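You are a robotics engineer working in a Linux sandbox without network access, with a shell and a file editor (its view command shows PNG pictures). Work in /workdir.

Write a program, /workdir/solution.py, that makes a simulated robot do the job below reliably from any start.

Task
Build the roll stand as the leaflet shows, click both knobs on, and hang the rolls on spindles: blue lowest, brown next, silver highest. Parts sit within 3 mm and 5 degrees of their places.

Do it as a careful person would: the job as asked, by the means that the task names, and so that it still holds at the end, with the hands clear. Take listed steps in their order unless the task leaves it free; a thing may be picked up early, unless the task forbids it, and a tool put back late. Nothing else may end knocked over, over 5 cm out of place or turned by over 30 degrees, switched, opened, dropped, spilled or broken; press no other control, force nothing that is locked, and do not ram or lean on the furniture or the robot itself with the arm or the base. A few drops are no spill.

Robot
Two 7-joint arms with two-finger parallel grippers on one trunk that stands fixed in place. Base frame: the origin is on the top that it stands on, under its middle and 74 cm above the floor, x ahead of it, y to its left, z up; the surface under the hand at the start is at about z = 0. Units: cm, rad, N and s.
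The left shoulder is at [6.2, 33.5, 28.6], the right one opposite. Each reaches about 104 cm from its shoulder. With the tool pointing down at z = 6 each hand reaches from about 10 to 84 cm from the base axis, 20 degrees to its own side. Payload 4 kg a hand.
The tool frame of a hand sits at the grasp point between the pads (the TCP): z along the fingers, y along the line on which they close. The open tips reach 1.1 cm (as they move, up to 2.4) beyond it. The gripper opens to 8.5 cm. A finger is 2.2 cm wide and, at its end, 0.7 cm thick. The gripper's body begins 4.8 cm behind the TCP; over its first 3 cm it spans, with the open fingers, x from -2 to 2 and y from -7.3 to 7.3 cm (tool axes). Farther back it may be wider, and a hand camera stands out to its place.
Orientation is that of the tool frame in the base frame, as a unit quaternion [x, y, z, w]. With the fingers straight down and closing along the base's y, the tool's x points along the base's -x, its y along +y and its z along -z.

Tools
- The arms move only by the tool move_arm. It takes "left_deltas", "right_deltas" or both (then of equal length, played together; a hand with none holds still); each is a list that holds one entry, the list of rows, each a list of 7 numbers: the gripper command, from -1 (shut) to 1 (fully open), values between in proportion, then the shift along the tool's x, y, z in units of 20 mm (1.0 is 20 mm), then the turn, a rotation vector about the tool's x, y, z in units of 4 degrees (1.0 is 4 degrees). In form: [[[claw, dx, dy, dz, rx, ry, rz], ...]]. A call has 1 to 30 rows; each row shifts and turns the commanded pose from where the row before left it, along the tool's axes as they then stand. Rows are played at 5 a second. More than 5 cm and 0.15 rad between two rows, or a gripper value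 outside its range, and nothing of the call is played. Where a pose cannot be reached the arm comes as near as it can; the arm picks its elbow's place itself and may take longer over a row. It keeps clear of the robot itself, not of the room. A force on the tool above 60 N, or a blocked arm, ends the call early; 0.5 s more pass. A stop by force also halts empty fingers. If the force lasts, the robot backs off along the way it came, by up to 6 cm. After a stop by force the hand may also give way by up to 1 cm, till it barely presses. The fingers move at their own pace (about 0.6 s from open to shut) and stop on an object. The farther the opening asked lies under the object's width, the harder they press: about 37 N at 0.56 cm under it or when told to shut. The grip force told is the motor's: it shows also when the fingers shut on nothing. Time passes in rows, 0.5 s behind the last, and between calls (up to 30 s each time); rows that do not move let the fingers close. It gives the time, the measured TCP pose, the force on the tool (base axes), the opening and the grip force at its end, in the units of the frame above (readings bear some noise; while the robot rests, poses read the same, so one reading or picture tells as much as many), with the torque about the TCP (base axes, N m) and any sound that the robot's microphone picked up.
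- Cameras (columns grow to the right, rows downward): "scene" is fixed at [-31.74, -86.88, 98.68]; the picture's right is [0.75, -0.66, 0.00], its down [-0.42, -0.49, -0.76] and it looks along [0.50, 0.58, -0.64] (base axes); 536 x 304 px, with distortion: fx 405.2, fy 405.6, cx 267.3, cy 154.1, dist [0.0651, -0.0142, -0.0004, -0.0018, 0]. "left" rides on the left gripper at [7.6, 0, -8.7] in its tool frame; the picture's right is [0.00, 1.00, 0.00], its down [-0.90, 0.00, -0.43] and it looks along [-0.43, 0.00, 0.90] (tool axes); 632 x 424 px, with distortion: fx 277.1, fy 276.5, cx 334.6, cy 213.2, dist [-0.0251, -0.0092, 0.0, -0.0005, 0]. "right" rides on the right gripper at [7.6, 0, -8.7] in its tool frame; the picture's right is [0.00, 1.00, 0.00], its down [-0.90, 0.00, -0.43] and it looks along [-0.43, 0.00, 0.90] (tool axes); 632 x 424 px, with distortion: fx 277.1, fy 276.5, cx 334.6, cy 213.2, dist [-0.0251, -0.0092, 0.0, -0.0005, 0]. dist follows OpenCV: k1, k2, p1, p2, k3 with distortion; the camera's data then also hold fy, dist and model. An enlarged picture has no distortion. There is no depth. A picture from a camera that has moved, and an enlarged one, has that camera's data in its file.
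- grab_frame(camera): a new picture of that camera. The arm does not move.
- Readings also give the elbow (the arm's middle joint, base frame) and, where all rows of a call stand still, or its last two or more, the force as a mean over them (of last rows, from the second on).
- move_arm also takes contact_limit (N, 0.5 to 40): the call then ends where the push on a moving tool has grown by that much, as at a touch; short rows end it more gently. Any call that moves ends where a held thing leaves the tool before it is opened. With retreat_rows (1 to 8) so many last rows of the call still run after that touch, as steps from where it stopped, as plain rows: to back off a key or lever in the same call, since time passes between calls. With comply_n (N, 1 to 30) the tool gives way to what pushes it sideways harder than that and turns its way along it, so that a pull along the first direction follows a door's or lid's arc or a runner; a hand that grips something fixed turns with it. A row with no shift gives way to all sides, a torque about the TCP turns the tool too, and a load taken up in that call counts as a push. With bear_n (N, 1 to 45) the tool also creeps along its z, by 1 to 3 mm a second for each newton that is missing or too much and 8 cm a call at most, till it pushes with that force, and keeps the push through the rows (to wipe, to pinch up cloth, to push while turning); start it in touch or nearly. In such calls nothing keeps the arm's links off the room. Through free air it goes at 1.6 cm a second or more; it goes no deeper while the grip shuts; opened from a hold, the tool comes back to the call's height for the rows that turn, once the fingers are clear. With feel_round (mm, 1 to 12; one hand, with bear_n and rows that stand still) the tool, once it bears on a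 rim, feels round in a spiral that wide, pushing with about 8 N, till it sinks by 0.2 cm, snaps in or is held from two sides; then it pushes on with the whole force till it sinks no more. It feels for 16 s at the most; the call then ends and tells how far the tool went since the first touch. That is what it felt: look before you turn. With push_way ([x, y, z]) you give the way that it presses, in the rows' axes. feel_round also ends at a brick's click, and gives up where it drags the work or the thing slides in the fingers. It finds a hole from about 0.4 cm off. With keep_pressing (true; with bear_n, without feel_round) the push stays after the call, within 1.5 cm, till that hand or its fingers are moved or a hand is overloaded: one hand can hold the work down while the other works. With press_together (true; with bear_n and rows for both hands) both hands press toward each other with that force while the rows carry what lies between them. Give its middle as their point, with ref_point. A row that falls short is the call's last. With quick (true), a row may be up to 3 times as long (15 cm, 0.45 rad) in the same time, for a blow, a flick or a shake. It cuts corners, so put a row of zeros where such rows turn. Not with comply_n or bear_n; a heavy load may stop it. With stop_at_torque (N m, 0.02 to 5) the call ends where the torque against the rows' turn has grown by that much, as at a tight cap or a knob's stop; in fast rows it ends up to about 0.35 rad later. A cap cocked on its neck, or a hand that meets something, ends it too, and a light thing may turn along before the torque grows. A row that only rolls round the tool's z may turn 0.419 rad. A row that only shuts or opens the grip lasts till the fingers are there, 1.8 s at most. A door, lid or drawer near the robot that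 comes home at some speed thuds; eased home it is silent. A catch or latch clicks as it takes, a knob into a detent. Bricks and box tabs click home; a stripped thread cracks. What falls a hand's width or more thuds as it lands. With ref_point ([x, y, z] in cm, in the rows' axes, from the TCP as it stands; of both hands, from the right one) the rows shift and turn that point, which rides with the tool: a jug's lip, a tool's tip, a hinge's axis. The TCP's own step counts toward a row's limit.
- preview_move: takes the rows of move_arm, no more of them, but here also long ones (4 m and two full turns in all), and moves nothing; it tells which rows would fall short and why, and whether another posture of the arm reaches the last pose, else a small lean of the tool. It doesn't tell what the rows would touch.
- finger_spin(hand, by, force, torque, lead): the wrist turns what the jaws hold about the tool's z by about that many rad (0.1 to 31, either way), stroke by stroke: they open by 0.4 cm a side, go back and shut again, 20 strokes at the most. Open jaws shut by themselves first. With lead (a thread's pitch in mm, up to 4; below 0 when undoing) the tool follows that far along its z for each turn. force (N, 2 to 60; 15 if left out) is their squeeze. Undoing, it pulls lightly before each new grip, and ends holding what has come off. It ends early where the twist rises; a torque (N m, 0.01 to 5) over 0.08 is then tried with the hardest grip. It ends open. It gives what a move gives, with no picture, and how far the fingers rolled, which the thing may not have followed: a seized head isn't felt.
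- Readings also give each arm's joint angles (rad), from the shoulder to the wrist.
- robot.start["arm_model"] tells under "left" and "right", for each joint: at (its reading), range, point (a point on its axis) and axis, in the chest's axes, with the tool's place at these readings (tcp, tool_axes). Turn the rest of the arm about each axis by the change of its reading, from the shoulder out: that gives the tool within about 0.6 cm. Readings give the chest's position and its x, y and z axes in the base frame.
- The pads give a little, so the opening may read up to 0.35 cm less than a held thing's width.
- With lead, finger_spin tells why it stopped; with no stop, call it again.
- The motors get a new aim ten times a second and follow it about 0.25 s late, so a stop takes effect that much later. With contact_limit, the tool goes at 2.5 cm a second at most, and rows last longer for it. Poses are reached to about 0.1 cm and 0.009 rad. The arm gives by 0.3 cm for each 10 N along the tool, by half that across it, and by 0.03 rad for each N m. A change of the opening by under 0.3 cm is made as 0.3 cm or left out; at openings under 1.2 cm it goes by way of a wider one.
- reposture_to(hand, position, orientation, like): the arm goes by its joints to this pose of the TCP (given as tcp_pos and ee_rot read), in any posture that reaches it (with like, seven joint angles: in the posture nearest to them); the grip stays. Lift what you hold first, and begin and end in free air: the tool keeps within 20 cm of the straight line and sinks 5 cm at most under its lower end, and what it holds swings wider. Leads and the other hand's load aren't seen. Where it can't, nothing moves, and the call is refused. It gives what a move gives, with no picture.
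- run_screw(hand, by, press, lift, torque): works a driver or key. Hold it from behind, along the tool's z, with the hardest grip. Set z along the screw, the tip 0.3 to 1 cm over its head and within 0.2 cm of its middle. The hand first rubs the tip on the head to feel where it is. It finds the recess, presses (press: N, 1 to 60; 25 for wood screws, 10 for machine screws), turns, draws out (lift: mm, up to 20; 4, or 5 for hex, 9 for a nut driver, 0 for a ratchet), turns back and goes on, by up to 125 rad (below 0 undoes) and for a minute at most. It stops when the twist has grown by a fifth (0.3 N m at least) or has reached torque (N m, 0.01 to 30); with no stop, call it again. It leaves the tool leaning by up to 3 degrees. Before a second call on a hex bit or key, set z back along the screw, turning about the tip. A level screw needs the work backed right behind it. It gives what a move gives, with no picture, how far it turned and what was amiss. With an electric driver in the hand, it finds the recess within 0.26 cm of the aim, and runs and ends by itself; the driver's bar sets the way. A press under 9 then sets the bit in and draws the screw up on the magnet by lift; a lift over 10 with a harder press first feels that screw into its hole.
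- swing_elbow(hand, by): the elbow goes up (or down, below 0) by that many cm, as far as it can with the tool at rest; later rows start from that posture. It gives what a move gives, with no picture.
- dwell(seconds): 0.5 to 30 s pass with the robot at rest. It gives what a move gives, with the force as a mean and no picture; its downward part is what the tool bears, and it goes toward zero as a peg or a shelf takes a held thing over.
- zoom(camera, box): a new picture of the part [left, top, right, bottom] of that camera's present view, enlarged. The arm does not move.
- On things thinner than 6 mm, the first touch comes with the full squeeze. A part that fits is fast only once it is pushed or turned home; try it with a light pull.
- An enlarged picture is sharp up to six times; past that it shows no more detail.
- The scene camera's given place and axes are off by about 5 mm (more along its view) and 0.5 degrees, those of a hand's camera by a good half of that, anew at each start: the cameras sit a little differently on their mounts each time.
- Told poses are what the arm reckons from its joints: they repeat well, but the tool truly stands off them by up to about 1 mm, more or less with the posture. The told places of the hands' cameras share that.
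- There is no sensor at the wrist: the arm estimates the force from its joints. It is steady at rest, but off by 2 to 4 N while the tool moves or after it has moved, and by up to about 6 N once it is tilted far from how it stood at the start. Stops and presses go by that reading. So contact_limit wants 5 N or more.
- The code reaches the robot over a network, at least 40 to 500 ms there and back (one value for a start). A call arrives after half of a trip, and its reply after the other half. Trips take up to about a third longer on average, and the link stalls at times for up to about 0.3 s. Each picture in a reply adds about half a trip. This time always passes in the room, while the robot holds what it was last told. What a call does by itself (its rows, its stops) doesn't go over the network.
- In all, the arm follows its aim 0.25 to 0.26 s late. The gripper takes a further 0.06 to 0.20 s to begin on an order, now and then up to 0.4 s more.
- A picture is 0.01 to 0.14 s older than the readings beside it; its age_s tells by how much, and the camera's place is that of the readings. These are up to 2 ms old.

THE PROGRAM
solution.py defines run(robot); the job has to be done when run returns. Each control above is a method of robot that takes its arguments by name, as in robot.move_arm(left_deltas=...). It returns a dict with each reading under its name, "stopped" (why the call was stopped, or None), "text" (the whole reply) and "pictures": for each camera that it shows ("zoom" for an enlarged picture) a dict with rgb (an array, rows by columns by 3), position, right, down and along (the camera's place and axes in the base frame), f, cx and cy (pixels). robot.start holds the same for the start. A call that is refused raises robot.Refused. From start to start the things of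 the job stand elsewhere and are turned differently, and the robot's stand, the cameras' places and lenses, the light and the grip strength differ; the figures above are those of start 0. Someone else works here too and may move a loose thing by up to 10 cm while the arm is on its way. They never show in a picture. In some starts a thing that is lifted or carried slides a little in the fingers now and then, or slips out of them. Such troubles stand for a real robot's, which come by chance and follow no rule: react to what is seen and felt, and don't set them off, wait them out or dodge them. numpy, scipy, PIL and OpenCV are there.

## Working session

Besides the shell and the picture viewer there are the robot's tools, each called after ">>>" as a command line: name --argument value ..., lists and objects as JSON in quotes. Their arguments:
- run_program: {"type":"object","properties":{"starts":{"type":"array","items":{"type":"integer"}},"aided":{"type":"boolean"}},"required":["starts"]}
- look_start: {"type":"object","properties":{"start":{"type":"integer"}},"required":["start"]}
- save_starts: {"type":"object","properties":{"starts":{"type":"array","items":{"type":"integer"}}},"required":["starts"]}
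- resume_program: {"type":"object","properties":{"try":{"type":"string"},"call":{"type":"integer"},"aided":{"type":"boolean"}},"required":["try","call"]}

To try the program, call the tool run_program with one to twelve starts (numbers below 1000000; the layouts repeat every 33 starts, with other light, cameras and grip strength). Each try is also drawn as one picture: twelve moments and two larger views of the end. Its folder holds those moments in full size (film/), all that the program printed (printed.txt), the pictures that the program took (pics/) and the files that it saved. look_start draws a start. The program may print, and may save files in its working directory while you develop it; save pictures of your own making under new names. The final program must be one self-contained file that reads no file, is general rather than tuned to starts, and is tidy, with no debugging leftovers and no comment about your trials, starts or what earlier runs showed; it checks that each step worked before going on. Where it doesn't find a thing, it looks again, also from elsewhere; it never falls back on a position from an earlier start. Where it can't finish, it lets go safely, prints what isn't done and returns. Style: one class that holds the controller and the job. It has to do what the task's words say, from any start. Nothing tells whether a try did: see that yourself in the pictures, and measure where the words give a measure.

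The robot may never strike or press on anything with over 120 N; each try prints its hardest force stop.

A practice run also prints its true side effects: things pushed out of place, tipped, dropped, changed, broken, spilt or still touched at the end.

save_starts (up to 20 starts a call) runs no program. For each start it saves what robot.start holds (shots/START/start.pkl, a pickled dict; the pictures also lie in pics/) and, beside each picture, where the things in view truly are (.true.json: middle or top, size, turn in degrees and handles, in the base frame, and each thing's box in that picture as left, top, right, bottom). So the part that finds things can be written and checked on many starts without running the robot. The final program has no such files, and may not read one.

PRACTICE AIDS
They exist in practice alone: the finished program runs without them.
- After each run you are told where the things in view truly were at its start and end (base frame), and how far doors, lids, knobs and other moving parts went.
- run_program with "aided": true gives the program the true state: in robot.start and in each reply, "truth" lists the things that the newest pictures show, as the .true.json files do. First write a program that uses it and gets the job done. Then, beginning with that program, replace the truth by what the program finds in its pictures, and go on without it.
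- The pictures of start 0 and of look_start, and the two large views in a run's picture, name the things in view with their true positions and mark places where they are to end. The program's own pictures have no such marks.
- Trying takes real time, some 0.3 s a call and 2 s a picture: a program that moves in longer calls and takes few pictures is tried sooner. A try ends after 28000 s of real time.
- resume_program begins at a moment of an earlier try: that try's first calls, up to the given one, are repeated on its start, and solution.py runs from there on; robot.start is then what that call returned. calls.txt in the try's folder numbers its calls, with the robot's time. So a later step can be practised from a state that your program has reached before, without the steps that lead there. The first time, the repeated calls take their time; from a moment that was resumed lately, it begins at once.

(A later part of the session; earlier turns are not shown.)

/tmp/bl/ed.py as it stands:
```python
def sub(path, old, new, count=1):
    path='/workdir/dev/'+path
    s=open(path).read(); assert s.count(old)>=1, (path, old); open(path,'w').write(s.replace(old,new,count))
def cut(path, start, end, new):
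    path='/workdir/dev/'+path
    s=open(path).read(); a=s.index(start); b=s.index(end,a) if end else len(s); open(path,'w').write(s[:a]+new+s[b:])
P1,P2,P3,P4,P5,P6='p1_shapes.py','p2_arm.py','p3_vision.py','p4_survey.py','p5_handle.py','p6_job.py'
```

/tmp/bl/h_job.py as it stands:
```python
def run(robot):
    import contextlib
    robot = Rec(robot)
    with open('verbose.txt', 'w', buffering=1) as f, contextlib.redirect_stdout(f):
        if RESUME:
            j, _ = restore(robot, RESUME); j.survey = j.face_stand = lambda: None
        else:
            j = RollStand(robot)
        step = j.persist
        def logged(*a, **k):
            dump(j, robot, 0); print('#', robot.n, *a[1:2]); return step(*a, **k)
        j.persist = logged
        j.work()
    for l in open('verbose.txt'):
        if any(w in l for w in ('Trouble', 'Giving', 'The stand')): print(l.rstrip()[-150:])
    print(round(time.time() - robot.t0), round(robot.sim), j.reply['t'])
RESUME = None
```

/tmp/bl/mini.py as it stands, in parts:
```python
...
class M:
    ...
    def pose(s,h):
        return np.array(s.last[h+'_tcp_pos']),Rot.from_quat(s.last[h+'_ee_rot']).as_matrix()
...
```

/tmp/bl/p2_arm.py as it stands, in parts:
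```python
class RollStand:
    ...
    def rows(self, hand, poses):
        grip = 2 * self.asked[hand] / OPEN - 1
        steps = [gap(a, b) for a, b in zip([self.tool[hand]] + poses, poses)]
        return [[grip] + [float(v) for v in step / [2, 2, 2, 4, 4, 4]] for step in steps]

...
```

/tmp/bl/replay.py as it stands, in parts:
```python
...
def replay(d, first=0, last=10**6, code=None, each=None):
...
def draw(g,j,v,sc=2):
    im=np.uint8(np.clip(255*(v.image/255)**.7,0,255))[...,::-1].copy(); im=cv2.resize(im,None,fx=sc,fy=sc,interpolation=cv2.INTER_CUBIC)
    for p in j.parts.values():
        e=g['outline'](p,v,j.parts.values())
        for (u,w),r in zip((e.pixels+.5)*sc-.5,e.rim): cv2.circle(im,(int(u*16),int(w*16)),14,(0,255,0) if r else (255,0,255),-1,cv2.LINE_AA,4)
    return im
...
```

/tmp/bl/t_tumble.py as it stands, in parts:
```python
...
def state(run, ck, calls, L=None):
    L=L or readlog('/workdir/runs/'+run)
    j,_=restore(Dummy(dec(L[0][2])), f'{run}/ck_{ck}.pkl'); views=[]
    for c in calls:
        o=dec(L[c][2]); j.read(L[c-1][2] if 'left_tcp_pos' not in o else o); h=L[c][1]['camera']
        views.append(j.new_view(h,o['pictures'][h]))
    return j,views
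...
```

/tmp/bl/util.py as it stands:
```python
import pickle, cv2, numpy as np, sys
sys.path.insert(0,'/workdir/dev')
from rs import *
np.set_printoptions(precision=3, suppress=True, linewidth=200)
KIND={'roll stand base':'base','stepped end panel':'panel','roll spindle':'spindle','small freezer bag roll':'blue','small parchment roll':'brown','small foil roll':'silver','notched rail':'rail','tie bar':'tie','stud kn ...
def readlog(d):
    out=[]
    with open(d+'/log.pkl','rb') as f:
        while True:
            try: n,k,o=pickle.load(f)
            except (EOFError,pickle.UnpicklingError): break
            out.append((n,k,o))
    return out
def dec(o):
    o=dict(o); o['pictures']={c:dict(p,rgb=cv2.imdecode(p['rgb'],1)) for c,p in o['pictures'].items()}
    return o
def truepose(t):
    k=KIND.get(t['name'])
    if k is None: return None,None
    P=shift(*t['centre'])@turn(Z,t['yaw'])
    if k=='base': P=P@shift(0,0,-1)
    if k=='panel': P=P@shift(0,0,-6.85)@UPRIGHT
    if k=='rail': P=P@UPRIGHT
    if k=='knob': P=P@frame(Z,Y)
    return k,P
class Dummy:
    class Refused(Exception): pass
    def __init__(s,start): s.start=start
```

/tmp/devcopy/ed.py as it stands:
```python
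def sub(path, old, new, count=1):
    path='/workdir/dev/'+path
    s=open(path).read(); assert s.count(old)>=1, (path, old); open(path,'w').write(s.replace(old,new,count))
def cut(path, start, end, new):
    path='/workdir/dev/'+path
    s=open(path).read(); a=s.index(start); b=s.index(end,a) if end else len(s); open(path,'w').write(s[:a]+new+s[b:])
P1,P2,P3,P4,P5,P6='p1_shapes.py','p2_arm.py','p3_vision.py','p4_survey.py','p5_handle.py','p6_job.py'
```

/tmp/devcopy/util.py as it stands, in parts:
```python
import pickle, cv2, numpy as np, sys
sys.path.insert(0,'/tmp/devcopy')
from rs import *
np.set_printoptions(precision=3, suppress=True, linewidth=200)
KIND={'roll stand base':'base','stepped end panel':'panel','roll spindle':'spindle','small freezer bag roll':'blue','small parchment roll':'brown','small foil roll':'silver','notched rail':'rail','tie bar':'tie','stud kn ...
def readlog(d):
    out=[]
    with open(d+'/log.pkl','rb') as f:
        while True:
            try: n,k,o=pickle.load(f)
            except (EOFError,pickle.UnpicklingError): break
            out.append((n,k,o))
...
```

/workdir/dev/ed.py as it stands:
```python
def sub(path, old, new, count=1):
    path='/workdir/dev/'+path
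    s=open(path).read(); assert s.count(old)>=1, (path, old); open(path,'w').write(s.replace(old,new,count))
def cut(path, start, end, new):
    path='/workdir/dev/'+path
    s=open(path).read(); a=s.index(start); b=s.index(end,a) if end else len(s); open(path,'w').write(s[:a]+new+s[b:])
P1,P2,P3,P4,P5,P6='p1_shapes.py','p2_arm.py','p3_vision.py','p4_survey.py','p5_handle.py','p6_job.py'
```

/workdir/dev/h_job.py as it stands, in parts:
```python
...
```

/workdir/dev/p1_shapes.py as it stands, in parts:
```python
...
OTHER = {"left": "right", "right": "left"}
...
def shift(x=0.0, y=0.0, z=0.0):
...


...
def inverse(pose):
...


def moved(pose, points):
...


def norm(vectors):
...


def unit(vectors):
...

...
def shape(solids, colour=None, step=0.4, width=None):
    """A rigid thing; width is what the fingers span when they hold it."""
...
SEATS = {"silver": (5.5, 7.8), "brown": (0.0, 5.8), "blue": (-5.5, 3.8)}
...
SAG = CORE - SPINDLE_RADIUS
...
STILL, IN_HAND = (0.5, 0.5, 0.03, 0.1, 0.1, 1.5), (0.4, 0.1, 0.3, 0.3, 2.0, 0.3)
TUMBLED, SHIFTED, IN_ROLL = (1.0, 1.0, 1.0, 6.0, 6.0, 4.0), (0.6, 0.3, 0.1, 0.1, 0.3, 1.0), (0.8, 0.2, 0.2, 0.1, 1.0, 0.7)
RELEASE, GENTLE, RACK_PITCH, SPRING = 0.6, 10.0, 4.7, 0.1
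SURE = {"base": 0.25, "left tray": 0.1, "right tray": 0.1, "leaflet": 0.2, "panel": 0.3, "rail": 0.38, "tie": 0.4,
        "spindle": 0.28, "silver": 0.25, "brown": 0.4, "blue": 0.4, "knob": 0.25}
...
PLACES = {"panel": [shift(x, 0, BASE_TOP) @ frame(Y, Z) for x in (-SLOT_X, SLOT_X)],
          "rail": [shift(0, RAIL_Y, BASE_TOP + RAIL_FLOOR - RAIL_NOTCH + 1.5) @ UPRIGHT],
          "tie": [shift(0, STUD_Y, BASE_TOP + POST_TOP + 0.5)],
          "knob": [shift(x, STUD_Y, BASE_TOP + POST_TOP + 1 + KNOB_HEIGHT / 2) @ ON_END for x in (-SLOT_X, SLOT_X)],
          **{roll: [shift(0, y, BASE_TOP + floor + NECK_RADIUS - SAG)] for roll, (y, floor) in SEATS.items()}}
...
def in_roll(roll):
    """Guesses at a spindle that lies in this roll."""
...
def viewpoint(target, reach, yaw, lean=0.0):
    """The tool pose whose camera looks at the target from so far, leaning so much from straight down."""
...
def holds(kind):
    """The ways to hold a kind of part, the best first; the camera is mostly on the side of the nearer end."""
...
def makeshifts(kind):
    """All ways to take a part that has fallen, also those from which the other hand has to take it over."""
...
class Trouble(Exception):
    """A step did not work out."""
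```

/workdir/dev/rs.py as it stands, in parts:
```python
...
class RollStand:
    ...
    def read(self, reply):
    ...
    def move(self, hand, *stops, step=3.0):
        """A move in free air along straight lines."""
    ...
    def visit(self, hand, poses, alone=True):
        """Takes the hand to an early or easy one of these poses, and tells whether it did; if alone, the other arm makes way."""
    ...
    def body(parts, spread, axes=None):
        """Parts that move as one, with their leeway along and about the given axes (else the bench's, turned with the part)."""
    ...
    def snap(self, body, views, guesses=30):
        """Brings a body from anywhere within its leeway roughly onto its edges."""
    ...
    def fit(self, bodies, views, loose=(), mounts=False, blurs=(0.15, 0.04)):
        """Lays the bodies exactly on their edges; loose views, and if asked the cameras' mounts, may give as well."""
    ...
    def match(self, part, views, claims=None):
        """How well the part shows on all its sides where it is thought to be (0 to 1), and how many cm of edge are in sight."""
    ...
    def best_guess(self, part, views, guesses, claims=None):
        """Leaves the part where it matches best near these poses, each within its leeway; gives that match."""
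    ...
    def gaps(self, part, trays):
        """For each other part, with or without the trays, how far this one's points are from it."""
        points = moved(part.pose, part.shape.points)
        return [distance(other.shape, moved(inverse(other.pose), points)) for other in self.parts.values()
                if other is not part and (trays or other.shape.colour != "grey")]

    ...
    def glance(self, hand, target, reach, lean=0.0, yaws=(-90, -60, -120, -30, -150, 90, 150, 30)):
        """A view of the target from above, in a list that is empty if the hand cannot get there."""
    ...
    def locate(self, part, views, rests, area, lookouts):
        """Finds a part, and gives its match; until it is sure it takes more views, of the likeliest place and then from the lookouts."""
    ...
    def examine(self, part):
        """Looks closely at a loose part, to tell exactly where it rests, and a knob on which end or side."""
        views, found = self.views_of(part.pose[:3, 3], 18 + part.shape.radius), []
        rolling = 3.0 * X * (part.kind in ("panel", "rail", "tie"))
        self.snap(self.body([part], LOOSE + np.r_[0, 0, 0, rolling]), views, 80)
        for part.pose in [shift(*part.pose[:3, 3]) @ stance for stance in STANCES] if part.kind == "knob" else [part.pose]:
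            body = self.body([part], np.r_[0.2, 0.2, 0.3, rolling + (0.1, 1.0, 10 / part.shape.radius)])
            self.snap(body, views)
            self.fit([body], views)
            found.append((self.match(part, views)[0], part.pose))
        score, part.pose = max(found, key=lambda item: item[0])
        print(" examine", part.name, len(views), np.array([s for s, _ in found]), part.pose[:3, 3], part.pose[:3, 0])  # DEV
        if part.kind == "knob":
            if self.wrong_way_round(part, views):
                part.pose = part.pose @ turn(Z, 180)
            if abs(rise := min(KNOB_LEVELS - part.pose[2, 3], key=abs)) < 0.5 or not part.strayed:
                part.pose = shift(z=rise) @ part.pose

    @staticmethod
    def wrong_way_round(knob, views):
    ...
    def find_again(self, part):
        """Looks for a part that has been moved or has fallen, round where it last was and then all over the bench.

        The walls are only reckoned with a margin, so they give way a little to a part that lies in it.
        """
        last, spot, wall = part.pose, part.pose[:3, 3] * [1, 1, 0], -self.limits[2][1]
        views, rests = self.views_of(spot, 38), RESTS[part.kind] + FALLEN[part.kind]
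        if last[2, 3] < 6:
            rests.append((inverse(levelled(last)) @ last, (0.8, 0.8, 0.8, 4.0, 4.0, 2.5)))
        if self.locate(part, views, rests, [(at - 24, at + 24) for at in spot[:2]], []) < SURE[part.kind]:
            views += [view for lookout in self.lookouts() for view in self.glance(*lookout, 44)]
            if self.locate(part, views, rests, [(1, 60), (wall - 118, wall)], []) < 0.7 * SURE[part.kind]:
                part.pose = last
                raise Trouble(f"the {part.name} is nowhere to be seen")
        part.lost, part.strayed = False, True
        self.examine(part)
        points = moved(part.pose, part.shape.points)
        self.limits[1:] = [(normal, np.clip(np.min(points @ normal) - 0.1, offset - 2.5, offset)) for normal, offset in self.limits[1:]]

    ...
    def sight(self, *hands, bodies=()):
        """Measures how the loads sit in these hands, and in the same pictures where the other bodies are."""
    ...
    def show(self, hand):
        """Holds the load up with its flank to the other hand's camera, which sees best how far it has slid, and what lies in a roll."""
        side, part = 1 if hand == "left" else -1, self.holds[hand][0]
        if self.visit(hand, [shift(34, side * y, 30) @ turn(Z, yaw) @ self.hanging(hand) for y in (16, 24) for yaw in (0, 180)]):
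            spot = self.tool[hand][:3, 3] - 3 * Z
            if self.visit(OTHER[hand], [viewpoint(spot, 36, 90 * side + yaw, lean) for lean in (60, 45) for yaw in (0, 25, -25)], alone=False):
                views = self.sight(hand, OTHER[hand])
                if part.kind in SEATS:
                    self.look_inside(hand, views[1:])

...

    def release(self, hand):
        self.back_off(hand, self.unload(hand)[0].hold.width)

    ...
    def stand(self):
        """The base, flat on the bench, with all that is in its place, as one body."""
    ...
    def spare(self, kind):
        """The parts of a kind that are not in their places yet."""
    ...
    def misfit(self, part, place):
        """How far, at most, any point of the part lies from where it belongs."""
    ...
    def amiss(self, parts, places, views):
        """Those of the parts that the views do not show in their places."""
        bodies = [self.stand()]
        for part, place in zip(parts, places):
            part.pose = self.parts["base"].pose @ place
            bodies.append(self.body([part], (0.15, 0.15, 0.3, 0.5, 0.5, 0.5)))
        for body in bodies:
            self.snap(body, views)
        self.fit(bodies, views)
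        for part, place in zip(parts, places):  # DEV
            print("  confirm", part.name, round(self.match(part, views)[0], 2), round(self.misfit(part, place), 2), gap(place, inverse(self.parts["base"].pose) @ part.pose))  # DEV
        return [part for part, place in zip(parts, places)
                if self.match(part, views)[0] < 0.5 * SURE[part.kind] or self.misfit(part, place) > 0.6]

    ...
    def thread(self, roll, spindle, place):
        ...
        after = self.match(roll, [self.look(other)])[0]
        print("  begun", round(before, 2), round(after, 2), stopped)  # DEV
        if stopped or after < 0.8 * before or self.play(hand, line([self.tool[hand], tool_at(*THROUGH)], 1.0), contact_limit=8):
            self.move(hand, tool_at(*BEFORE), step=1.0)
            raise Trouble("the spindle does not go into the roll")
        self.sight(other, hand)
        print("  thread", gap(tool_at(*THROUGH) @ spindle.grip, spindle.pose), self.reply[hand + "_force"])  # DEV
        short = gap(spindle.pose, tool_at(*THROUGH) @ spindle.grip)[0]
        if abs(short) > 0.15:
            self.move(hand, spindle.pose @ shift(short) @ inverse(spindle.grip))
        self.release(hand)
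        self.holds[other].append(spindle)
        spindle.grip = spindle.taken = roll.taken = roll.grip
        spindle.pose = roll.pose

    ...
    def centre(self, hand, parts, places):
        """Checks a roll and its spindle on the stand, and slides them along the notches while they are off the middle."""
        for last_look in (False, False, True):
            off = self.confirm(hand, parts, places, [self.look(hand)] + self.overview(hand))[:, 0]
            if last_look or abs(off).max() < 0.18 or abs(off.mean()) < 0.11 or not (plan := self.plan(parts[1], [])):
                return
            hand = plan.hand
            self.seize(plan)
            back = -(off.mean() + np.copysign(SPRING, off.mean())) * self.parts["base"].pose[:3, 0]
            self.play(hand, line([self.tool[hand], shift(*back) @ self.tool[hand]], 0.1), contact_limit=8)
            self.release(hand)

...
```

```bash
cd /workdir/dev && cat > t_cen.py <<'EOF'
from util import *
for run in ['026_start173','027_start213','029_start270','029_start278','029_start287','029_start292']:
    L=readlog('/workdir/runs/'+run)
    for c in range(3,len(L)):
        n,k,o=L[c]
        if n=='move_arm' and k.get('contact_limit')==8 and L[c-2][1].get('contact_limit')==10:
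            h='left' if 'left_deltas' in k else 'right'; rows=np.array(k[h+'_deltas'][0]); R=Rotation.from_quat(o[h+'_ee_rot']).as_matrix()
            cmd=R@rows[:,1:4].sum(0)*2; d=unit(cmd*[1,1,0]); P=[np.array(L[i][2][h+'_tcp_pos']) for i in range(c-2,c+2)]
            print(run,c,'cmd',cmd,'|%.2f|'%norm(cmd[:2]),'close %.2f move %.2f open %.2f'%tuple(np.diff(P,axis=0)@d),'dz',np.diff(P,axis=0)[:,2],'F',L[c-1][2][h+'_force'],o[h+'_force'],o['stopped'])
EOF
python3 t_cen.py; grep -n "def home_in" -A16 p2_arm.py; grep -n "def play" -A42 p2_arm.py
```

```text
026_start173 573 cmd [-0.01   0.208  0.   ] |0.21| close -0.00 move 0.16 open 0.00 dz [ 0.02  0.01 -0.01] F [1.7, 0.5, 1.6] [2.1, 0.1, 3.4] None
026_start173 588 cmd [-0.009  0.195 -0.   ] |0.20| close 0.00 move 0.16 open -0.00 dz [0.01 0.01 0.  ] F [0.8, 0.0, 0.9] [0.5, 1.0, 1.1] None
027_start213 471 cmd [0.01  0.335 0.   ] |0.34| close 0.00 move 0.28 open 0.07 dz [0.08 0.   0.  ] F [-0.5, 1.3, 3.5] [0.0, 0.4, 2.3] None
029_start270 320 cmd [ 0.297 -0.034  0.   ] |0.30| close 0.05 move 0.26 open 0.00 dz [-0.04  0.02 -0.01] F [2.2, 2.7, 0.1] [1.3, 2.7, -0.3] None
029_start278 323 cmd [ 0.234 -0.023 -0.   ] |0.24| close 0.00 move 0.26 open 0.01 dz [-0.01  0.06  0.01] F [-3.5, 1.9, -0.8] [-3.7, 1.0, -2.4] None
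029_start278 481 cmd [-0.271  0.027 -0.001] |0.27| close -0.01 move 0.28 open 0.00 dz [-0.02 -0.03 -0.01] F [-1.2, 1.0, -1.6] [-0.4, 1.5, -0.8] None
029_start287 343 cmd [ 0.275 -0.018 -0.001] |0.28| close 0.01 move 0.29 open 0.00 dz [0.02 0.01 0.  ] F [-0.5, -0.9, 0.8] [-1.6, -1.0, 0.5] None
029_start292 445 cmd [-0.045 -0.219 -0.   ] |0.22| close 0.05 move 0.19 open 0.00 dz [ 0.04  0.   -0.01] F [0.3, -0.6, -0.7] [0.2, 0.7, -1.0] None
244:    def home_in(self, hand, pose):
245-        """A move, and then small ones until the tool stands right at the pose."""
246-        for _ in range(3):
247-            off = gap(self.tool[hand], pose)
248-            if norm(off[:3]) < 0.09 and norm(off[3:]) < 0.3:
249-                break
250-            self.move(hand, pose, step=2.0)
251-
252-    def fingers(self, hand, opening):
253-        self.asked[hand] = float(np.clip(opening, 0, OPEN))
254-        self.play(hand, [self.tool[hand]])
255-
256-    def swung(self, hand, joints):
257-        """The tool's pose in this posture, but tilted so that a spindle that lies loose in its load is level."""
258-        pose = self.forward(hand, joints)[0]
259-        for spindle in self.holds[hand][1:]:
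260-            axis = (pose @ spindle.grip)[:3, 0]
228:    def play(self, hand, poses, **options):
229-        """Moves the tool through the poses; gives why it did not get to the last, if it did not."""
230-        while poses:
231-            poses = line([self.tool[hand], poses[0]], 4.8, 8.4) + poses[1:]
232-            now, poses = poses[:30], poses[30:]
233-            if stopped := self.carry_on(self.robot.move_arm(**{hand + "_deltas": [self.rows(hand, now)]}, **options)):
234-                return stopped
235-            if norm(gap(self.tool[hand], now[-1]) / [1, 1, 1, 4, 4, 4]) > 1.2:
236-                return SHORT
237-        return None
238-
239-    def move(self, hand, *stops, step=3.0):
240-        """A move in free air along straight lines."""
241-        if stopped := self.play(hand, line([self.tool[hand], *stops], step)):
242-            raise Trouble(f"the {hand} hand did not get there ({stopped})")
243-
244-    def home_in(self, hand, pose):
245-        """A move, and then small ones until the tool stands right at the pose."""
246-        for _ in range(3):
247-            off = gap(self.tool[hand], pose)
248-            if norm(off[:3]) < 0.09 and norm(off[3:]) < 0.3:
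249-                break
250-            self.move(hand, pose, step=2.0)
251-
252-    def fingers(self, hand, opening):
253-        self.asked[hand] = float(np.clip(opening, 0, OPEN))
254-        self.play(hand, [self.tool[hand]])
255-
256-    def swung(self, hand, joints):
257-        """The tool's pose in this posture, but tilted so that a spindle that lies loose in its load is level."""
258-        pose = self.forward(hand, joints)[0]
259-        for spindle in self.holds[hand][1:]:
260-            axis = (pose @ spindle.grip)[:3, 0]
261-            pose[:3, :3] = turn(unit(np.cross(Z, axis)), 90 - angle(axis, Z))[:3, :3] @ pose[:3, :3]
262-        return pose
263-
264-    def sweep_is_clear(self, hand, a, b, obstacles, margin):
265-        """Whether the arm can swing by its joints from posture a to posture b."""
266-        if any(np.abs(swing - [a, b]).max() < 0.25 for swing in self.refused[hand]):
267-            return False
268-        count = int(np.abs(b - a).max() / 0.07) + 2
269-        postures = np.linspace(a, b, count)
270-        poses = [self.swung(hand, joints) for joints in postures]
```

```bash
cd /workdir/dev && python3 t_bias.py | head -33 > /tmp/b.txt; python3 - <<'EOF'
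import re,numpy as np
runs=[l.split('|')[0] for l in open('/workdir/ends.txt')]
B=[l for l in open('/tmp/b.txt')]
rows=[]
for i,run in enumerate(runs):
    kind=None; res={}
    for l in open(f'/workdir/runs/{run}/verbose.txt'):
        if l.startswith('# ') and len(l.split())==3: kind=l.split()[-1]
        if l.startswith('  thread'): res[kind]=list(map(float,l.split('[')[1].split(']')[0].split()))
    for l in B[3*i:3*i+3]:
        k=l.split()[1]; v=list(map(float,l.split('[')[1].split(']')[0].split()))
        th=0.12*run.startswith('029'); r=res[k][0]; fixed=abs(r)>0.15
        print(run,k,'resid %.2f z %.2f pitch %.2f'%(r,res[k][2],res[k][4]),'fixed' if fixed else '','truth-aim %.2f'%(v[2]-th),'uncorrected %.2f'%(v[2]-th+r*fixed))
        rows.append((r,v[2]-th+r*fixed,res[k][2],res[k][4]))
R=np.array(rows); print(R.mean(0),R.std(0),np.polyfit(R[:,0],R[:,1],1),np.corrcoef(R.T)[1])
EOF
```

```text
027_start226 silver resid -0.09 z 0.18 pitch 0.06  truth-aim -0.20 uncorrected -0.20
027_start226 brown resid 0.18 z 0.60 pitch -0.08 fixed truth-aim -0.20 uncorrected -0.02
027_start226 blue resid -0.04 z 0.15 pitch -0.70  truth-aim -0.17 uncorrected -0.17
027_start204 silver resid -0.08 z 0.29 pitch 0.20  truth-aim -0.09 uncorrected -0.09
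027_start204 brown resid 0.01 z 0.10 pitch 0.31  truth-aim -0.08 uncorrected -0.08
027_start204 blue resid 0.09 z 0.22 pitch -0.75  truth-aim 0.09 uncorrected 0.09
027_start213 silver resid -0.13 z 0.35 pitch -0.64  truth-aim -0.29 uncorrected -0.29
027_start213 brown resid -0.08 z 0.11 pitch 0.72  truth-aim -0.30 uncorrected -0.30
027_start213 blue resid 0.02 z 0.45 pitch 0.10  truth-aim -0.10 uncorrected -0.10
027_start224 silver resid -0.09 z -0.28 pitch 1.35  truth-aim 0.00 uncorrected 0.00
027_start224 brown resid 0.02 z 0.14 pitch 0.47  truth-aim -0.01 uncorrected -0.01
027_start224 blue resid 0.04 z -0.14 pitch 0.06  truth-aim -0.10 uncorrected -0.10
028_start247 silver resid 0.30 z 0.45 pitch 0.45 fixed truth-aim -0.08 uncorrected 0.22
028_start247 brown resid -0.11 z 0.40 pitch -0.51  truth-aim -0.27 uncorrected -0.27
028_start247 blue resid 0.08 z 0.31 pitch -0.83  truth-aim -0.02 uncorrected -0.02
028_start249 silver resid 0.30 z 0.22 pitch -0.40 fixed truth-aim -0.20 uncorrected 0.10
028_start249 brown resid 0.02 z 0.41 pitch -0.52  truth-aim -0.22 uncorrected -0.22
028_start249 blue resid 0.02 z 0.38 pitch -0.52  truth-aim -0.20 uncorrected -0.20
028_start234 silver resid 0.31 z 0.19 pitch -0.80 fixed truth-aim -0.13 uncorrected 0.18
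028_start234 brown resid 0.12 z 0.11 pitch -0.20  truth-aim -0.11 uncorrected -0.11
028_start234 blue resid -0.02 z 0.02 pitch -1.02  truth-aim -0.21 uncorrected -0.21
028_start243 silver resid 0.12 z 0.13 pitch 1.43  truth-aim 0.07 uncorrected 0.07
028_start243 brown resid 0.25 z 0.32 pitch 0.16 fixed truth-aim -0.08 uncorrected 0.17
028_start243 blue resid 0.29 z 0.78 pitch -1.77 fixed truth-aim -0.27 uncorrected 0.02
029_start278 silver resid 0.14 z 0.39 pitch 0.92  truth-aim -0.23 uncorrected -0.23
029_start278 brown resid -0.06 z 0.22 pitch -0.27  truth-aim -0.22 uncorrected -0.22
029_start278 blue resid 0.00 z -0.12 pitch -1.03  truth-aim -0.03 uncorrected -0.03
029_start287 silver resid -0.02 z -0.05 pitch -0.21  truth-aim -0.01 uncorrected -0.01
029_start287 brown resid 0.13 z 0.33 pitch -0.72  truth-aim 0.09 uncorrected 0.09
029_start287 blue resid 0.19 z 0.61 pitch -1.02 fixed truth-aim -0.32 uncorrected -0.13
029_start292 silver resid 0.06 z 0.46 pitch 0.46  truth-aim -0.12 uncorrected -0.12
029_start292 brown resid 0.08 z 0.13 pitch -0.56  truth-aim -0.02 uncorrected -0.02
029_start292 blue resid -0.06 z 0.46 pitch -1.74  truth-aim -0.26 uncorrected -0.26
[ 0.06030303 -0.07475758  0.25212121 -0.23030303] [0.12695704 0.1402796  0.22352218 0.74559915] [ 0.81611214 -0.12397161] [ 0.73860478  1.         -0.05521895  0.10928212]
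```

```bash
cd /workdir && grep -n "  inside" runs/*/verbose.txt | cut -c1-140; cd dev; cat t_again.py | head -80
```

```text
runs/026_start172/verbose.txt:155:  inside 0.09 [10.23 -0.16 -0.28]
runs/026_start173/verbose.txt:114:  inside 0.06 [12.73 -0.23 -0.02]
runs/026_start173/verbose.txt:154:  inside 0.24 [ 8.67  0.07 -0.59]
runs/026_start173/verbose.txt:159:  inside 0.11 [-14.18  -0.06  -0.45]
runs/027_start213/verbose.txt:134:  inside 0.22 [-0.18  0.25 -0.35]
runs/028_start243/verbose.txt:129:  inside 0.24 [ 0.01  0.03 -0.51]
runs/028_start243/verbose.txt:133:  inside 0.26 [ 0.01  0.07 -0.55]
runs/028_start243/verbose.txt:137:  inside 0.26 [ 0.01  0.07 -0.56]
runs/028_start243/verbose.txt:147:  inside 0.29 [ 0.02  0.11 -0.54]
runs/029_start270/verbose.txt:239:  inside 0.12 [ 3.95 -0.09 -0.62]
"""Kinematic dry run: a trouble while hanging a roll, and the step tried again."""
from t_fall import *
def again(a):
    k,n=a; out=io.StringIO(); t=time.time()
    with contextlib.redirect_stdout(out):
        try:
            r,j=setup(n); j.look_inside=lambda *a:None; j.find=lambda *a:1.0; j.locate=lambda *a:1.0
            j.stand_up_knobs(); j.face_stand(); build(j,k); aim=j.aim; first=[1]
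            def once(*a):
                if first: first.pop(); raise Trouble('injected')
                return aim(*a)
            j.aim=once; tilt=[0]; move=r.move_arm
            def watch(**kw):
                for h in HANDS:
                    if h+'_deltas' in kw and j.holds[h][1:]:
                        P=j.tool[h]
                        for row in kw[h+'_deltas'][0]:
                            P=P@motion(np.array(row[1:])*[2,2,2,4,4,4]); tilt[0]=max(tilt[0],abs(90-angle((P@j.holds[h][1].grip)[:3,0],Z)))
                return move(**kw)
            r.move_arm=watch
            res=j.persist(j.hang,*j.steps[k],tries=4),round(tilt[0],1)
        except Exception: res=traceback.format_exc()[-700:]
    L=out.getvalue().splitlines()
    return f"{k} {n} {res} t={r.t:.0f} cpu={time.time()-t:.0f} | "+' ; '.join(' '.join(l.split()) for l in L if l.startswith(('Trouble','  hang')))
if __name__=='__main__':
    with Pool(2) as p:
        for s in p.imap(again,[(int(w),int(n)) for w in sys.argv[1].split(',') for n in sys.argv[2:]]): print(s,flush=True)
```

```bash
cd /workdir/dev && cat > t_inside.py <<'EOF'
from t_tumble import *
from multiprocessing import Pool
def shows(run):
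    L=readlog('/workdir/runs/'+run); cks=[(int(l.split()[1]),l.split()[-1]) for l in open(f'/workdir/runs/{run}/verbose.txt') if l.startswith('# ') and len(l.split())==3]
    for c in range(1,len(L)-1):
        if L[c][0]==L[c+1][0]=='grab_frame' and L[c][1]['camera']!=L[c+1][1]['camera']:
            h=L[c][1]['camera']; o=L[c-1][2]; ck,kind=max((x for x in cks if x[0]<c),default=(0,''))
            if kind in SEATS and isinstance(o,dict) and o[OTHER[h]+'_grip_width']>8 and o[h+'_grasp_force']>8 and o[h+'_grip_width']>3: yield run,ck,c,kind
def one(a):
    run,ck,c,kind=a; j,views=state(run,ck,[c,c+1]); h=views[0].hand; roll=j.parts[kind]
    for p in j.parts.values():
        if p.place is None and p.kind=='spindle': p.pose=shift(z=-50)
    sc=[]
    for hold in makeshifts(kind):
        roll.pose=j.tool[h]@inverse(hold.pose); b=j.body([roll],(0.6,0.1,0.4,0.3,3,0.3),j.tool[h]); j.snap(b,views,10); sc.append((j.match(roll,views)[0],roll.pose))
    roll.pose=max(sc,key=lambda s:s[0])[1]; b=j.body([roll],IN_HAND,j.tool[h]); j.snap(b,views); j.fit([b],views)
    sp=j.spare('spindle')[0]; sp.lost=True; out=f'{run} {c} {kind} roll {j.match(roll,views)[0]:.2f}'
    for vs in (views[1:],views):
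        s=j.best_guess(sp,vs,in_roll(roll)); j.fit([j.body([sp],IN_ROLL)],vs); m,seen=j.match(sp,vs); out+=f' | {s:.2f} raw {m:.2f} seen {seen:.0f} at {moved(inverse(roll.pose),sp.pose[:3,3])[0]:.1f}'
    cv2.imwrite(f'/tmp/q/{run[-3:]}_{c}.png',replay.draw(globals(),j,views[1],1))
    return out
if __name__=='__main__':
    A=[a for r in ['026_start172','026_start173','027_start213','028_start243','029_start270'] for a in shows(r)]
    with Pool(4) as p:
        for s in p.imap(one,A): print(s,flush=True)
EOF
rm -f /tmp/q/*; nproc; time OMP_NUM_THREADS=1 python3 t_inside.py; cd ..; python3 mont.py /tmp/m1.png 4 0.7 /tmp/q/*.png
```

```text
2Traceback (most recent call last):
  File "/workdir/dev/t_inside.py", line 23, in <module>
    A=[a for r in ['026_start172','026_start173','027_start213','028_start243','029_start270'] for a in shows(r)]
                                                                                                        ~~~~~^^^
  File "/workdir/dev/t_inside.py", line 8, in shows
    if kind in SEATS and isinstance(o,dict) and o[OTHER[h]+'_grip_width']>8 and o[h+'_grasp_force']>8 and o[h+'_grip_width']>3: yield run,ck,c,kind
                                                ~^^^^^^^^^^^^^^^^^^^^^^^^
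KeyError: 'right_grip_width'

real	0m0.740s
user	0m0.586s
sys	0m0.098s
[ WARN:0@0.008] global loadsave.cpp:275 findDecoder imread_('/tmp/q/*.png'): can't open/read file: check file path/integrity
Traceback (most recent call last):
  File "/workdir/mont.py", line 7, in <module>
    ims=[cv2.resize(i,None,fx=sc,fy=sc,interpolation=cv2.INTER_CUBIC if sc>1 else cv2.INTER_AREA) for i in ims]
         ~~~~~~~~~~^^^^^^^^^^^^^^^^^^^^^^^^^^^^^^^^^^^^^^^^^^^^^^^^^^^^^^^^^^^^^^^^^^^^^^^^^^^^^^
cv2.error: OpenCV(4.12.0) /io/opencv/modules/imgproc/src/resize.cpp:4208: error: (-215:Assertion failed) !ssize.empty() in function 'resize'
```

```bash
cd /workdir/dev && sed -i "s/if kind in SEATS and isinstance(o,dict) and/if kind in SEATS and 'left_grip_width' in o and/; s/Pool(4)/Pool(2)/" t_inside.py; time OMP_NUM_THREADS=1 python3 t_inside.py; cd ..; python3 mont.py /tmp/m1.png 4 0.7 /tmp/q/*.png
```

```text
multiprocessing.pool.RemoteTraceback: 
"""
Traceback (most recent call last):
  File "/workdir/dev/t_inside.py", line 10, in one
    run,ck,c,kind=a; j,views=state(run,ck,[c,c+1]); h=views[0].hand; roll=j.parts[kind]
                             ~~~~~^^^^^^^^^^^^^^^^
  File "/workdir/dev/t_tumble.py", line 8, in state
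    o=dec(L[c][2]); j.read(L[c-1][2] if 'left_tcp_pos' not in o else o); h=L[c][1]['camera']
                    ~~~~~~^^^^^^^^^^^^^^^^^^^^^^^^^^^^^^^^^^^^^^^^^^^^^
  File "/workdir/dev/rs.py", line 883, in read
    self.joints[hand] = np.array(reply[hand + "_joint angles"])
                                 ~~~~~^^^^^^^^^^^^^^^^^^^^^^^^
KeyError: 'left_joint angles'
"""

The above exception was the direct cause of the following exception:

Traceback (most recent call last):
  File "/workdir/dev/t_inside.py", line 25, in <module>
    for s in p.imap(one,A): print(s,flush=True)
             ~~~~~~^^^^^^^
KeyError: 'left_joint angles'

real	0m1.004s
user	0m0.789s
sys	0m0.416s
[ WARN:0@0.006] global loadsave.cpp:275 findDecoder imread_('/tmp/q/*.png'): can't open/read file: check file path/integrity
Traceback (most recent call last):
  File "/workdir/mont.py", line 7, in <module>
    ims=[cv2.resize(i,None,fx=sc,fy=sc,interpolation=cv2.INTER_CUBIC if sc>1 else cv2.INTER_AREA) for i in ims]
         ~~~~~~~~~~^^^^^^^^^^^^^^^^^^^^^^^^^^^^^^^^^^^^^^^^^^^^^^^^^^^^^^^^^^^^^^^^^^^^^^^^^^^^^^
cv2.error: OpenCV(4.12.0) /io/opencv/modules/imgproc/src/resize.cpp:4208: error: (-215:Assertion failed) !ssize.empty() in function 'resize'
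```

```bash
cd /workdir/dev && python3 - <<'EOF'
from ed import *
sub('t_tumble.py',"j.read(L[c-1][2] if 'left_tcp_pos' not in o else o)","j.read(next(L[k][2] for k in range(c,0,-1) if 'left_joint angles' in L[k][2] and isinstance(L[k][2],dict)))")
EOF
time OMP_NUM_THREADS=1 python3 t_inside.py; cd ..; python3 mont.py /tmp/m1.png 4 0.7 /tmp/q/*.png
```

```text
026_start172 445 silver roll 0.44 | 0.09 raw 0.09 seen 38 at 10.2 | 0.09 raw 0.09 seen 38 at 10.2
026_start173 271 silver roll 0.40 | 0.06 raw 0.06 seen 42 at 12.8 | 0.06 raw 0.06 seen 42 at 12.8
026_start173 437 silver roll 0.33 | 0.24 raw 0.27 seen 33 at 8.6 | 0.24 raw 0.27 seen 33 at 8.6
026_start173 454 silver roll 0.16 | 0.10 raw 0.10 seen 46 at -14.5 | 0.10 raw 0.10 seen 46 at -14.5
027_start213 318 silver roll 0.40 | 0.22 raw 0.28 seen 29 at -0.2 | 0.22 raw 0.28 seen 29 at -0.2
028_start243 287 silver roll 0.16 | 0.12 raw 0.12 seen 50 at 15.5 | 0.12 raw 0.12 seen 50 at 15.5
028_start243 300 silver roll 0.17 | 0.11 raw 0.11 seen 44 at -13.3 | 0.11 raw 0.11 seen 44 at -13.3
028_start243 313 silver roll 0.18 | 0.11 raw 0.11 seen 44 at -13.4 | 0.11 raw 0.11 seen 44 at -13.4
028_start243 357 silver roll 0.44 | 0.29 raw 0.39 seen 27 at 0.0 | 0.29 raw 0.39 seen 27 at 0.0
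029_start270 820 blue roll 0.65 | 0.11 raw 0.12 seen 35 at 9.4 | 0.18 raw 0.18 seen 42 at 4.0
real	0m18.115s
user	0m34.277s
sys	0m0.473s
```

```bash
cd /workdir && cp -r dev dev_bak9 && cd dev && python3 - <<'EOF'
from ed import *
sub(P1,"RELEASE, GENTLE, RACK_PITCH, SPRING = 0.6, 10.0, 4.7, 0.1","SEATED, HUNG = (0.2, 0.15, 0.3, 0.5, 0.5, 0.5), (0.35, 0.2, 0.08, 0.1, 0.3, 0.7)\nRELEASE, GENTLE, RACK_PITCH = 0.6, 10.0, 4.7")
sub(P6,"bodies.append(self.body([part], (0.15, 0.15, 0.3, 0.5, 0.5, 0.5)))","bodies.append(self.body([part], HUNG if part.kind in SEATS else SEATED))")
sub(P6,"or self.misfit(part, place) > 0.6]","or self.misfit(part, place) > (0.9 if part.kind in SEATS else 0.6)]")
sub(P6,"abs(off).max() < 0.18 or abs(off.mean()) < 0.11","abs(off).max() < 0.15 or abs(off.mean()) < 0.09")
sub(P6,"back = -(off.mean() + np.copysign(SPRING, off.mean())) * self.parts","back = -1.15 * off.mean() * self.parts")
sub(P6,"""        if abs(short) > 0.15:
            self.move(hand, spindle.pose @ shift(short) @ inverse(spindle.grip))""","""        if abs(short) > 0.12:
            self.move(hand, spindle.pose @ shift(0.8 * short) @ inverse(spindle.grip))""")
cut(P5,"            if self.visit(OTHER[hand], [viewpoint(spot, 36","    def release(",'''            for yaws in ((0, 25, -25), (45, -45)):
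                if self.visit(OTHER[hand], [viewpoint(spot, 36, 90 * side + yaw, lean) for lean in (60, 45) for yaw in yaws], alone=False):
                    views = self.sight(hand, OTHER[hand])
                    if part.kind not in SEATS or self.look_inside(hand, views):
                        return

    def look_inside(self, hand, views):
        """Looks for a spindle that was in the hand's roll, or that is missing, in that roll; tells whether it is accounted for."""
        roll, *spindles = self.holds[hand]
        for spindle in spindles or [part for part in self.spare("spindle") if part.lost][:1]:
            last, spindle.lost = spindle.pose, True
            score = self.best_guess(spindle, views, in_roll(roll))
            print("  inside", round(score, 2), moved(inverse(roll.pose), spindle.pose[:3, 3]))  # DEV
            if score < 0.6 * SURE["spindle"]:
                self.holds[hand], spindle.pose, spindle.grip = [roll], last, None
                return False
            self.fit([self.body([spindle], IN_ROLL)], views)
            spindle.grip = spindle.taken = inverse(self.tool[hand]) @ spindle.pose
            self.holds[hand], spindle.lost = [roll, spindle], False
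        return True

''')
sub(P4,'"""Looks closely at a loose part, to tell exactly where it rests, and a knob on which end or side."""','"""Looks closely at a loose part, to tell exactly where it rests, and a knob on which end or side; gives its match."""')
sub(P4,"""                part.pose = shift(z=rise) @ part.pose
""","""                part.pose = shift(z=rise) @ part.pose
        return score
""")
cut(P4,"        if self.locate(part, views, rests, [(at - 24","        points = moved(part.pose, part.shape.points)\n        self.limits[1:]",'''        part.strayed = True
        for area, lookouts, enough in (([(at - 24, at + 24) for at in spot[:2]], [], 1.0), ([(1, 60), (wall - 118, wall)], self.lookouts(), 0.7)):
            views += [view for lookout in lookouts for view in self.glance(*lookout, 44)]
            far = self.locate(part, views, rests, area, []) / SURE[part.kind]
            if far > 0.45 and (close := self.examine(part) / SURE[part.kind]) > 0.45 and max(far, close) > enough:
                break
        else:
            part.pose = last
            raise Trouble(f"the {part.name} is nowhere to be seen")
        part.lost = False
''')
EOF
cd .. && python3 build.py dev/h_job.py && cd dev && python3 t_270.py && cat > t_last2.py <<'EOF'
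from t_tumble import *
import sys,io,contextlib
E=[]
for line in open('/workdir/ends.txt'):
    run,b,rest=line.split('|')
    items=[(w[0],np.array(list(map(float,w[1:])))) for w in map(str.split,rest.split(';'))]; P=dict(items)
    pp=[v for k,v in items if k=='p']; mid=(pp[0][:2]+pp[1][:2]+np.array(list(map(float,b.split()[:2]))))/3
    L=readlog('/workdir/runs/'+run); ck=[int(l.split()[1]) for l in open(f'/workdir/runs/{run}/verbose.txt') if l.startswith('# ')][-1]
    c=[k for k in range(len(L)) if L[k][0]=='grab_frame'][-2:]
    j,views=state(run,ck,c,L)
    if j.spare('spindle'):
        roll=j.parts['blue']; sp=j.spare('spindle')[0]; roll.place=PLACES['blue'][0]; sp.place=shift(z=SAG)@roll.place
    for _ in range(2):
        st=j.stand(); j.snap(st,views); j.fit([st],views)
    out=''
    for kind,key in (('silver','F'),('brown','B'),('blue','U')):
        j.stand(); roll=j.parts[kind]; sp=min([p for p in j.parts.values() if p.kind=='spindle'],key=lambda p:norm(p.pose[:3,3]-roll.pose[:3,3]))
        with contextlib.redirect_stdout(io.StringIO()): bad=j.amiss([roll,sp],[roll.place,sp.place],views)
        B=j.parts['base'].pose; F=P[key]; s=min((v for k,v in items if k=='s'),key=lambda v:abs(v[2]-F[2]-.55))
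        m=np.array([(inverse(B)@p.pose-p.place)[:2,3] for p in (roll,sp)]); t=np.array([(v[:2]-mid)@B[:2,:2]-[0,SEATS[kind][0]] for v in (F,s)])
        E.append((m-t).ravel()); out+=f' | {kind} {len(bad)} {j.match(roll,views)[0]:.2f} m {m[:,0]} t {t[:,0]}'
    print(run[-3:],out,flush=True)
E=np.array(E); print(E.mean(0),E.std(0),(E[:,0]+E[:,2]).std()/2)
EOF
OMP_NUM_THREADS=2 python3 t_last2.py
```

```text
  confirm blue 0.51 0.48 [-0.35  0.14  0.15  0.26  0.47  0.97]
  confirm spindle 2 0.33 0.2 [-0.09  0.04  0.06  0.26  0.46  0.24]
nominal [(np.float64(0.11745187554671806), np.float64(96.4)), (np.float64(0.24368399215668218), np.float64(30.75))]
  confirm blue 0.56 0.49 [-0.37  0.15  0.1  -0.09  0.04  0.89]
  confirm spindle 2 0.33 0.2 [-0.17  0.06  0.08 -0.09 -0.02  0.05]
nominal [(np.float64(0.10534817965473196), np.float64(51.2)), (np.float64(0.2115859720083336), np.float64(23.429999999999996))]
226  | silver 0 0.30 m [ 0.07 -0.23] t [ 0.08 -0.11] | brown 0 0.48 m [-0.02 -0.15] t [ 0.03 -0.17] | blue 0 0.66 m [ 0.14 -0.09] t [ 0.14 -0.03]
204  | silver 0 0.33 m [-0.02  0.18] t [0.13 0.22] | brown 0 0.39 m [0.13 0.11] t [0.11 0.03] | blue 0 0.53 m [-0.15 -0.06] t [-0.15 -0.07]
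213  | silver 0 0.23 m [-0.15  0.25] t [-0.13  0.16] | brown 0 0.50 m [ 0.08 -0.19] t [ 0.1 -0.2] | blue 0 0.60 m [-0.12 -0.  ] t [-0.17 -0.07]
224  | silver 0 0.32 m [-0.01 -0.03] t [0.05 0.06] | brown 0 0.40 m [-0.11 -0.14] t [-0.13 -0.13] | blue 0 0.60 m [0.11 0.04] t [ 0.08 -0.02]
247  | silver 0 0.31 m [-0.1  -0.13] t [-0.08 -0.16] | brown 0 0.43 m [ 0.03 -0.19] t [ 0.04 -0.24] | blue 0 0.66 m [0.21 0.23] t [0.21 0.19]
249  | silver 0 0.29 m [-0.04  0.26] t [-0.02  0.18] | brown 0 0.57 m [-0.03  0.09] t [-0.08  0.14] | blue 0 0.79 m [ 0.03 -0.19] t [-0.01 -0.21]
234  | silver 0 0.29 m [0.03 0.28] t [0.1  0.22] | brown 0 0.62 m [0.17 0.02] t [ 0.1  -0.01] | blue 0 0.76 m [ 0.09 -0.09] t [ 0.09 -0.12]
243  | silver 0 0.32 m [0.03 0.  ] t [ 0.07 -0.03] | brown 0 0.61 m [ 0.03 -0.02] t [ 0.05 -0.03] | blue 0 0.68 m [-0.   -0.18] t [ 0.05 -0.22]
278  | silver 0 0.35 m [-0.03 -0.16] t [ 0.   -0.11] | brown 0 0.44 m [0.12 0.16] t [0.13 0.23] | blue 0 0.61 m [0.08 0.1 ] t [0.08 0.17]
287  | silver 0 0.30 m [-0.01 -0.05] t [ 0.  -0.1] | brown 0 0.47 m [-0.17  0.02] t [-0.25 -0.04] | blue 0 0.58 m [-0.19 -0.02] t [-0.27 -0.07]
292  | silver 0 0.28 m [0.11 0.07] t [0.04 0.04] | brown 0 0.43 m [0.13 0.25] t [0.17 0.27] | blue 0 0.61 m [ 0.05 -0.07] t [ 0.11 -0.03]
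[-0.01 -0.01  0.01  0.  ] [0.05 0.06 0.05 0.04] 0.03975942041620409
```

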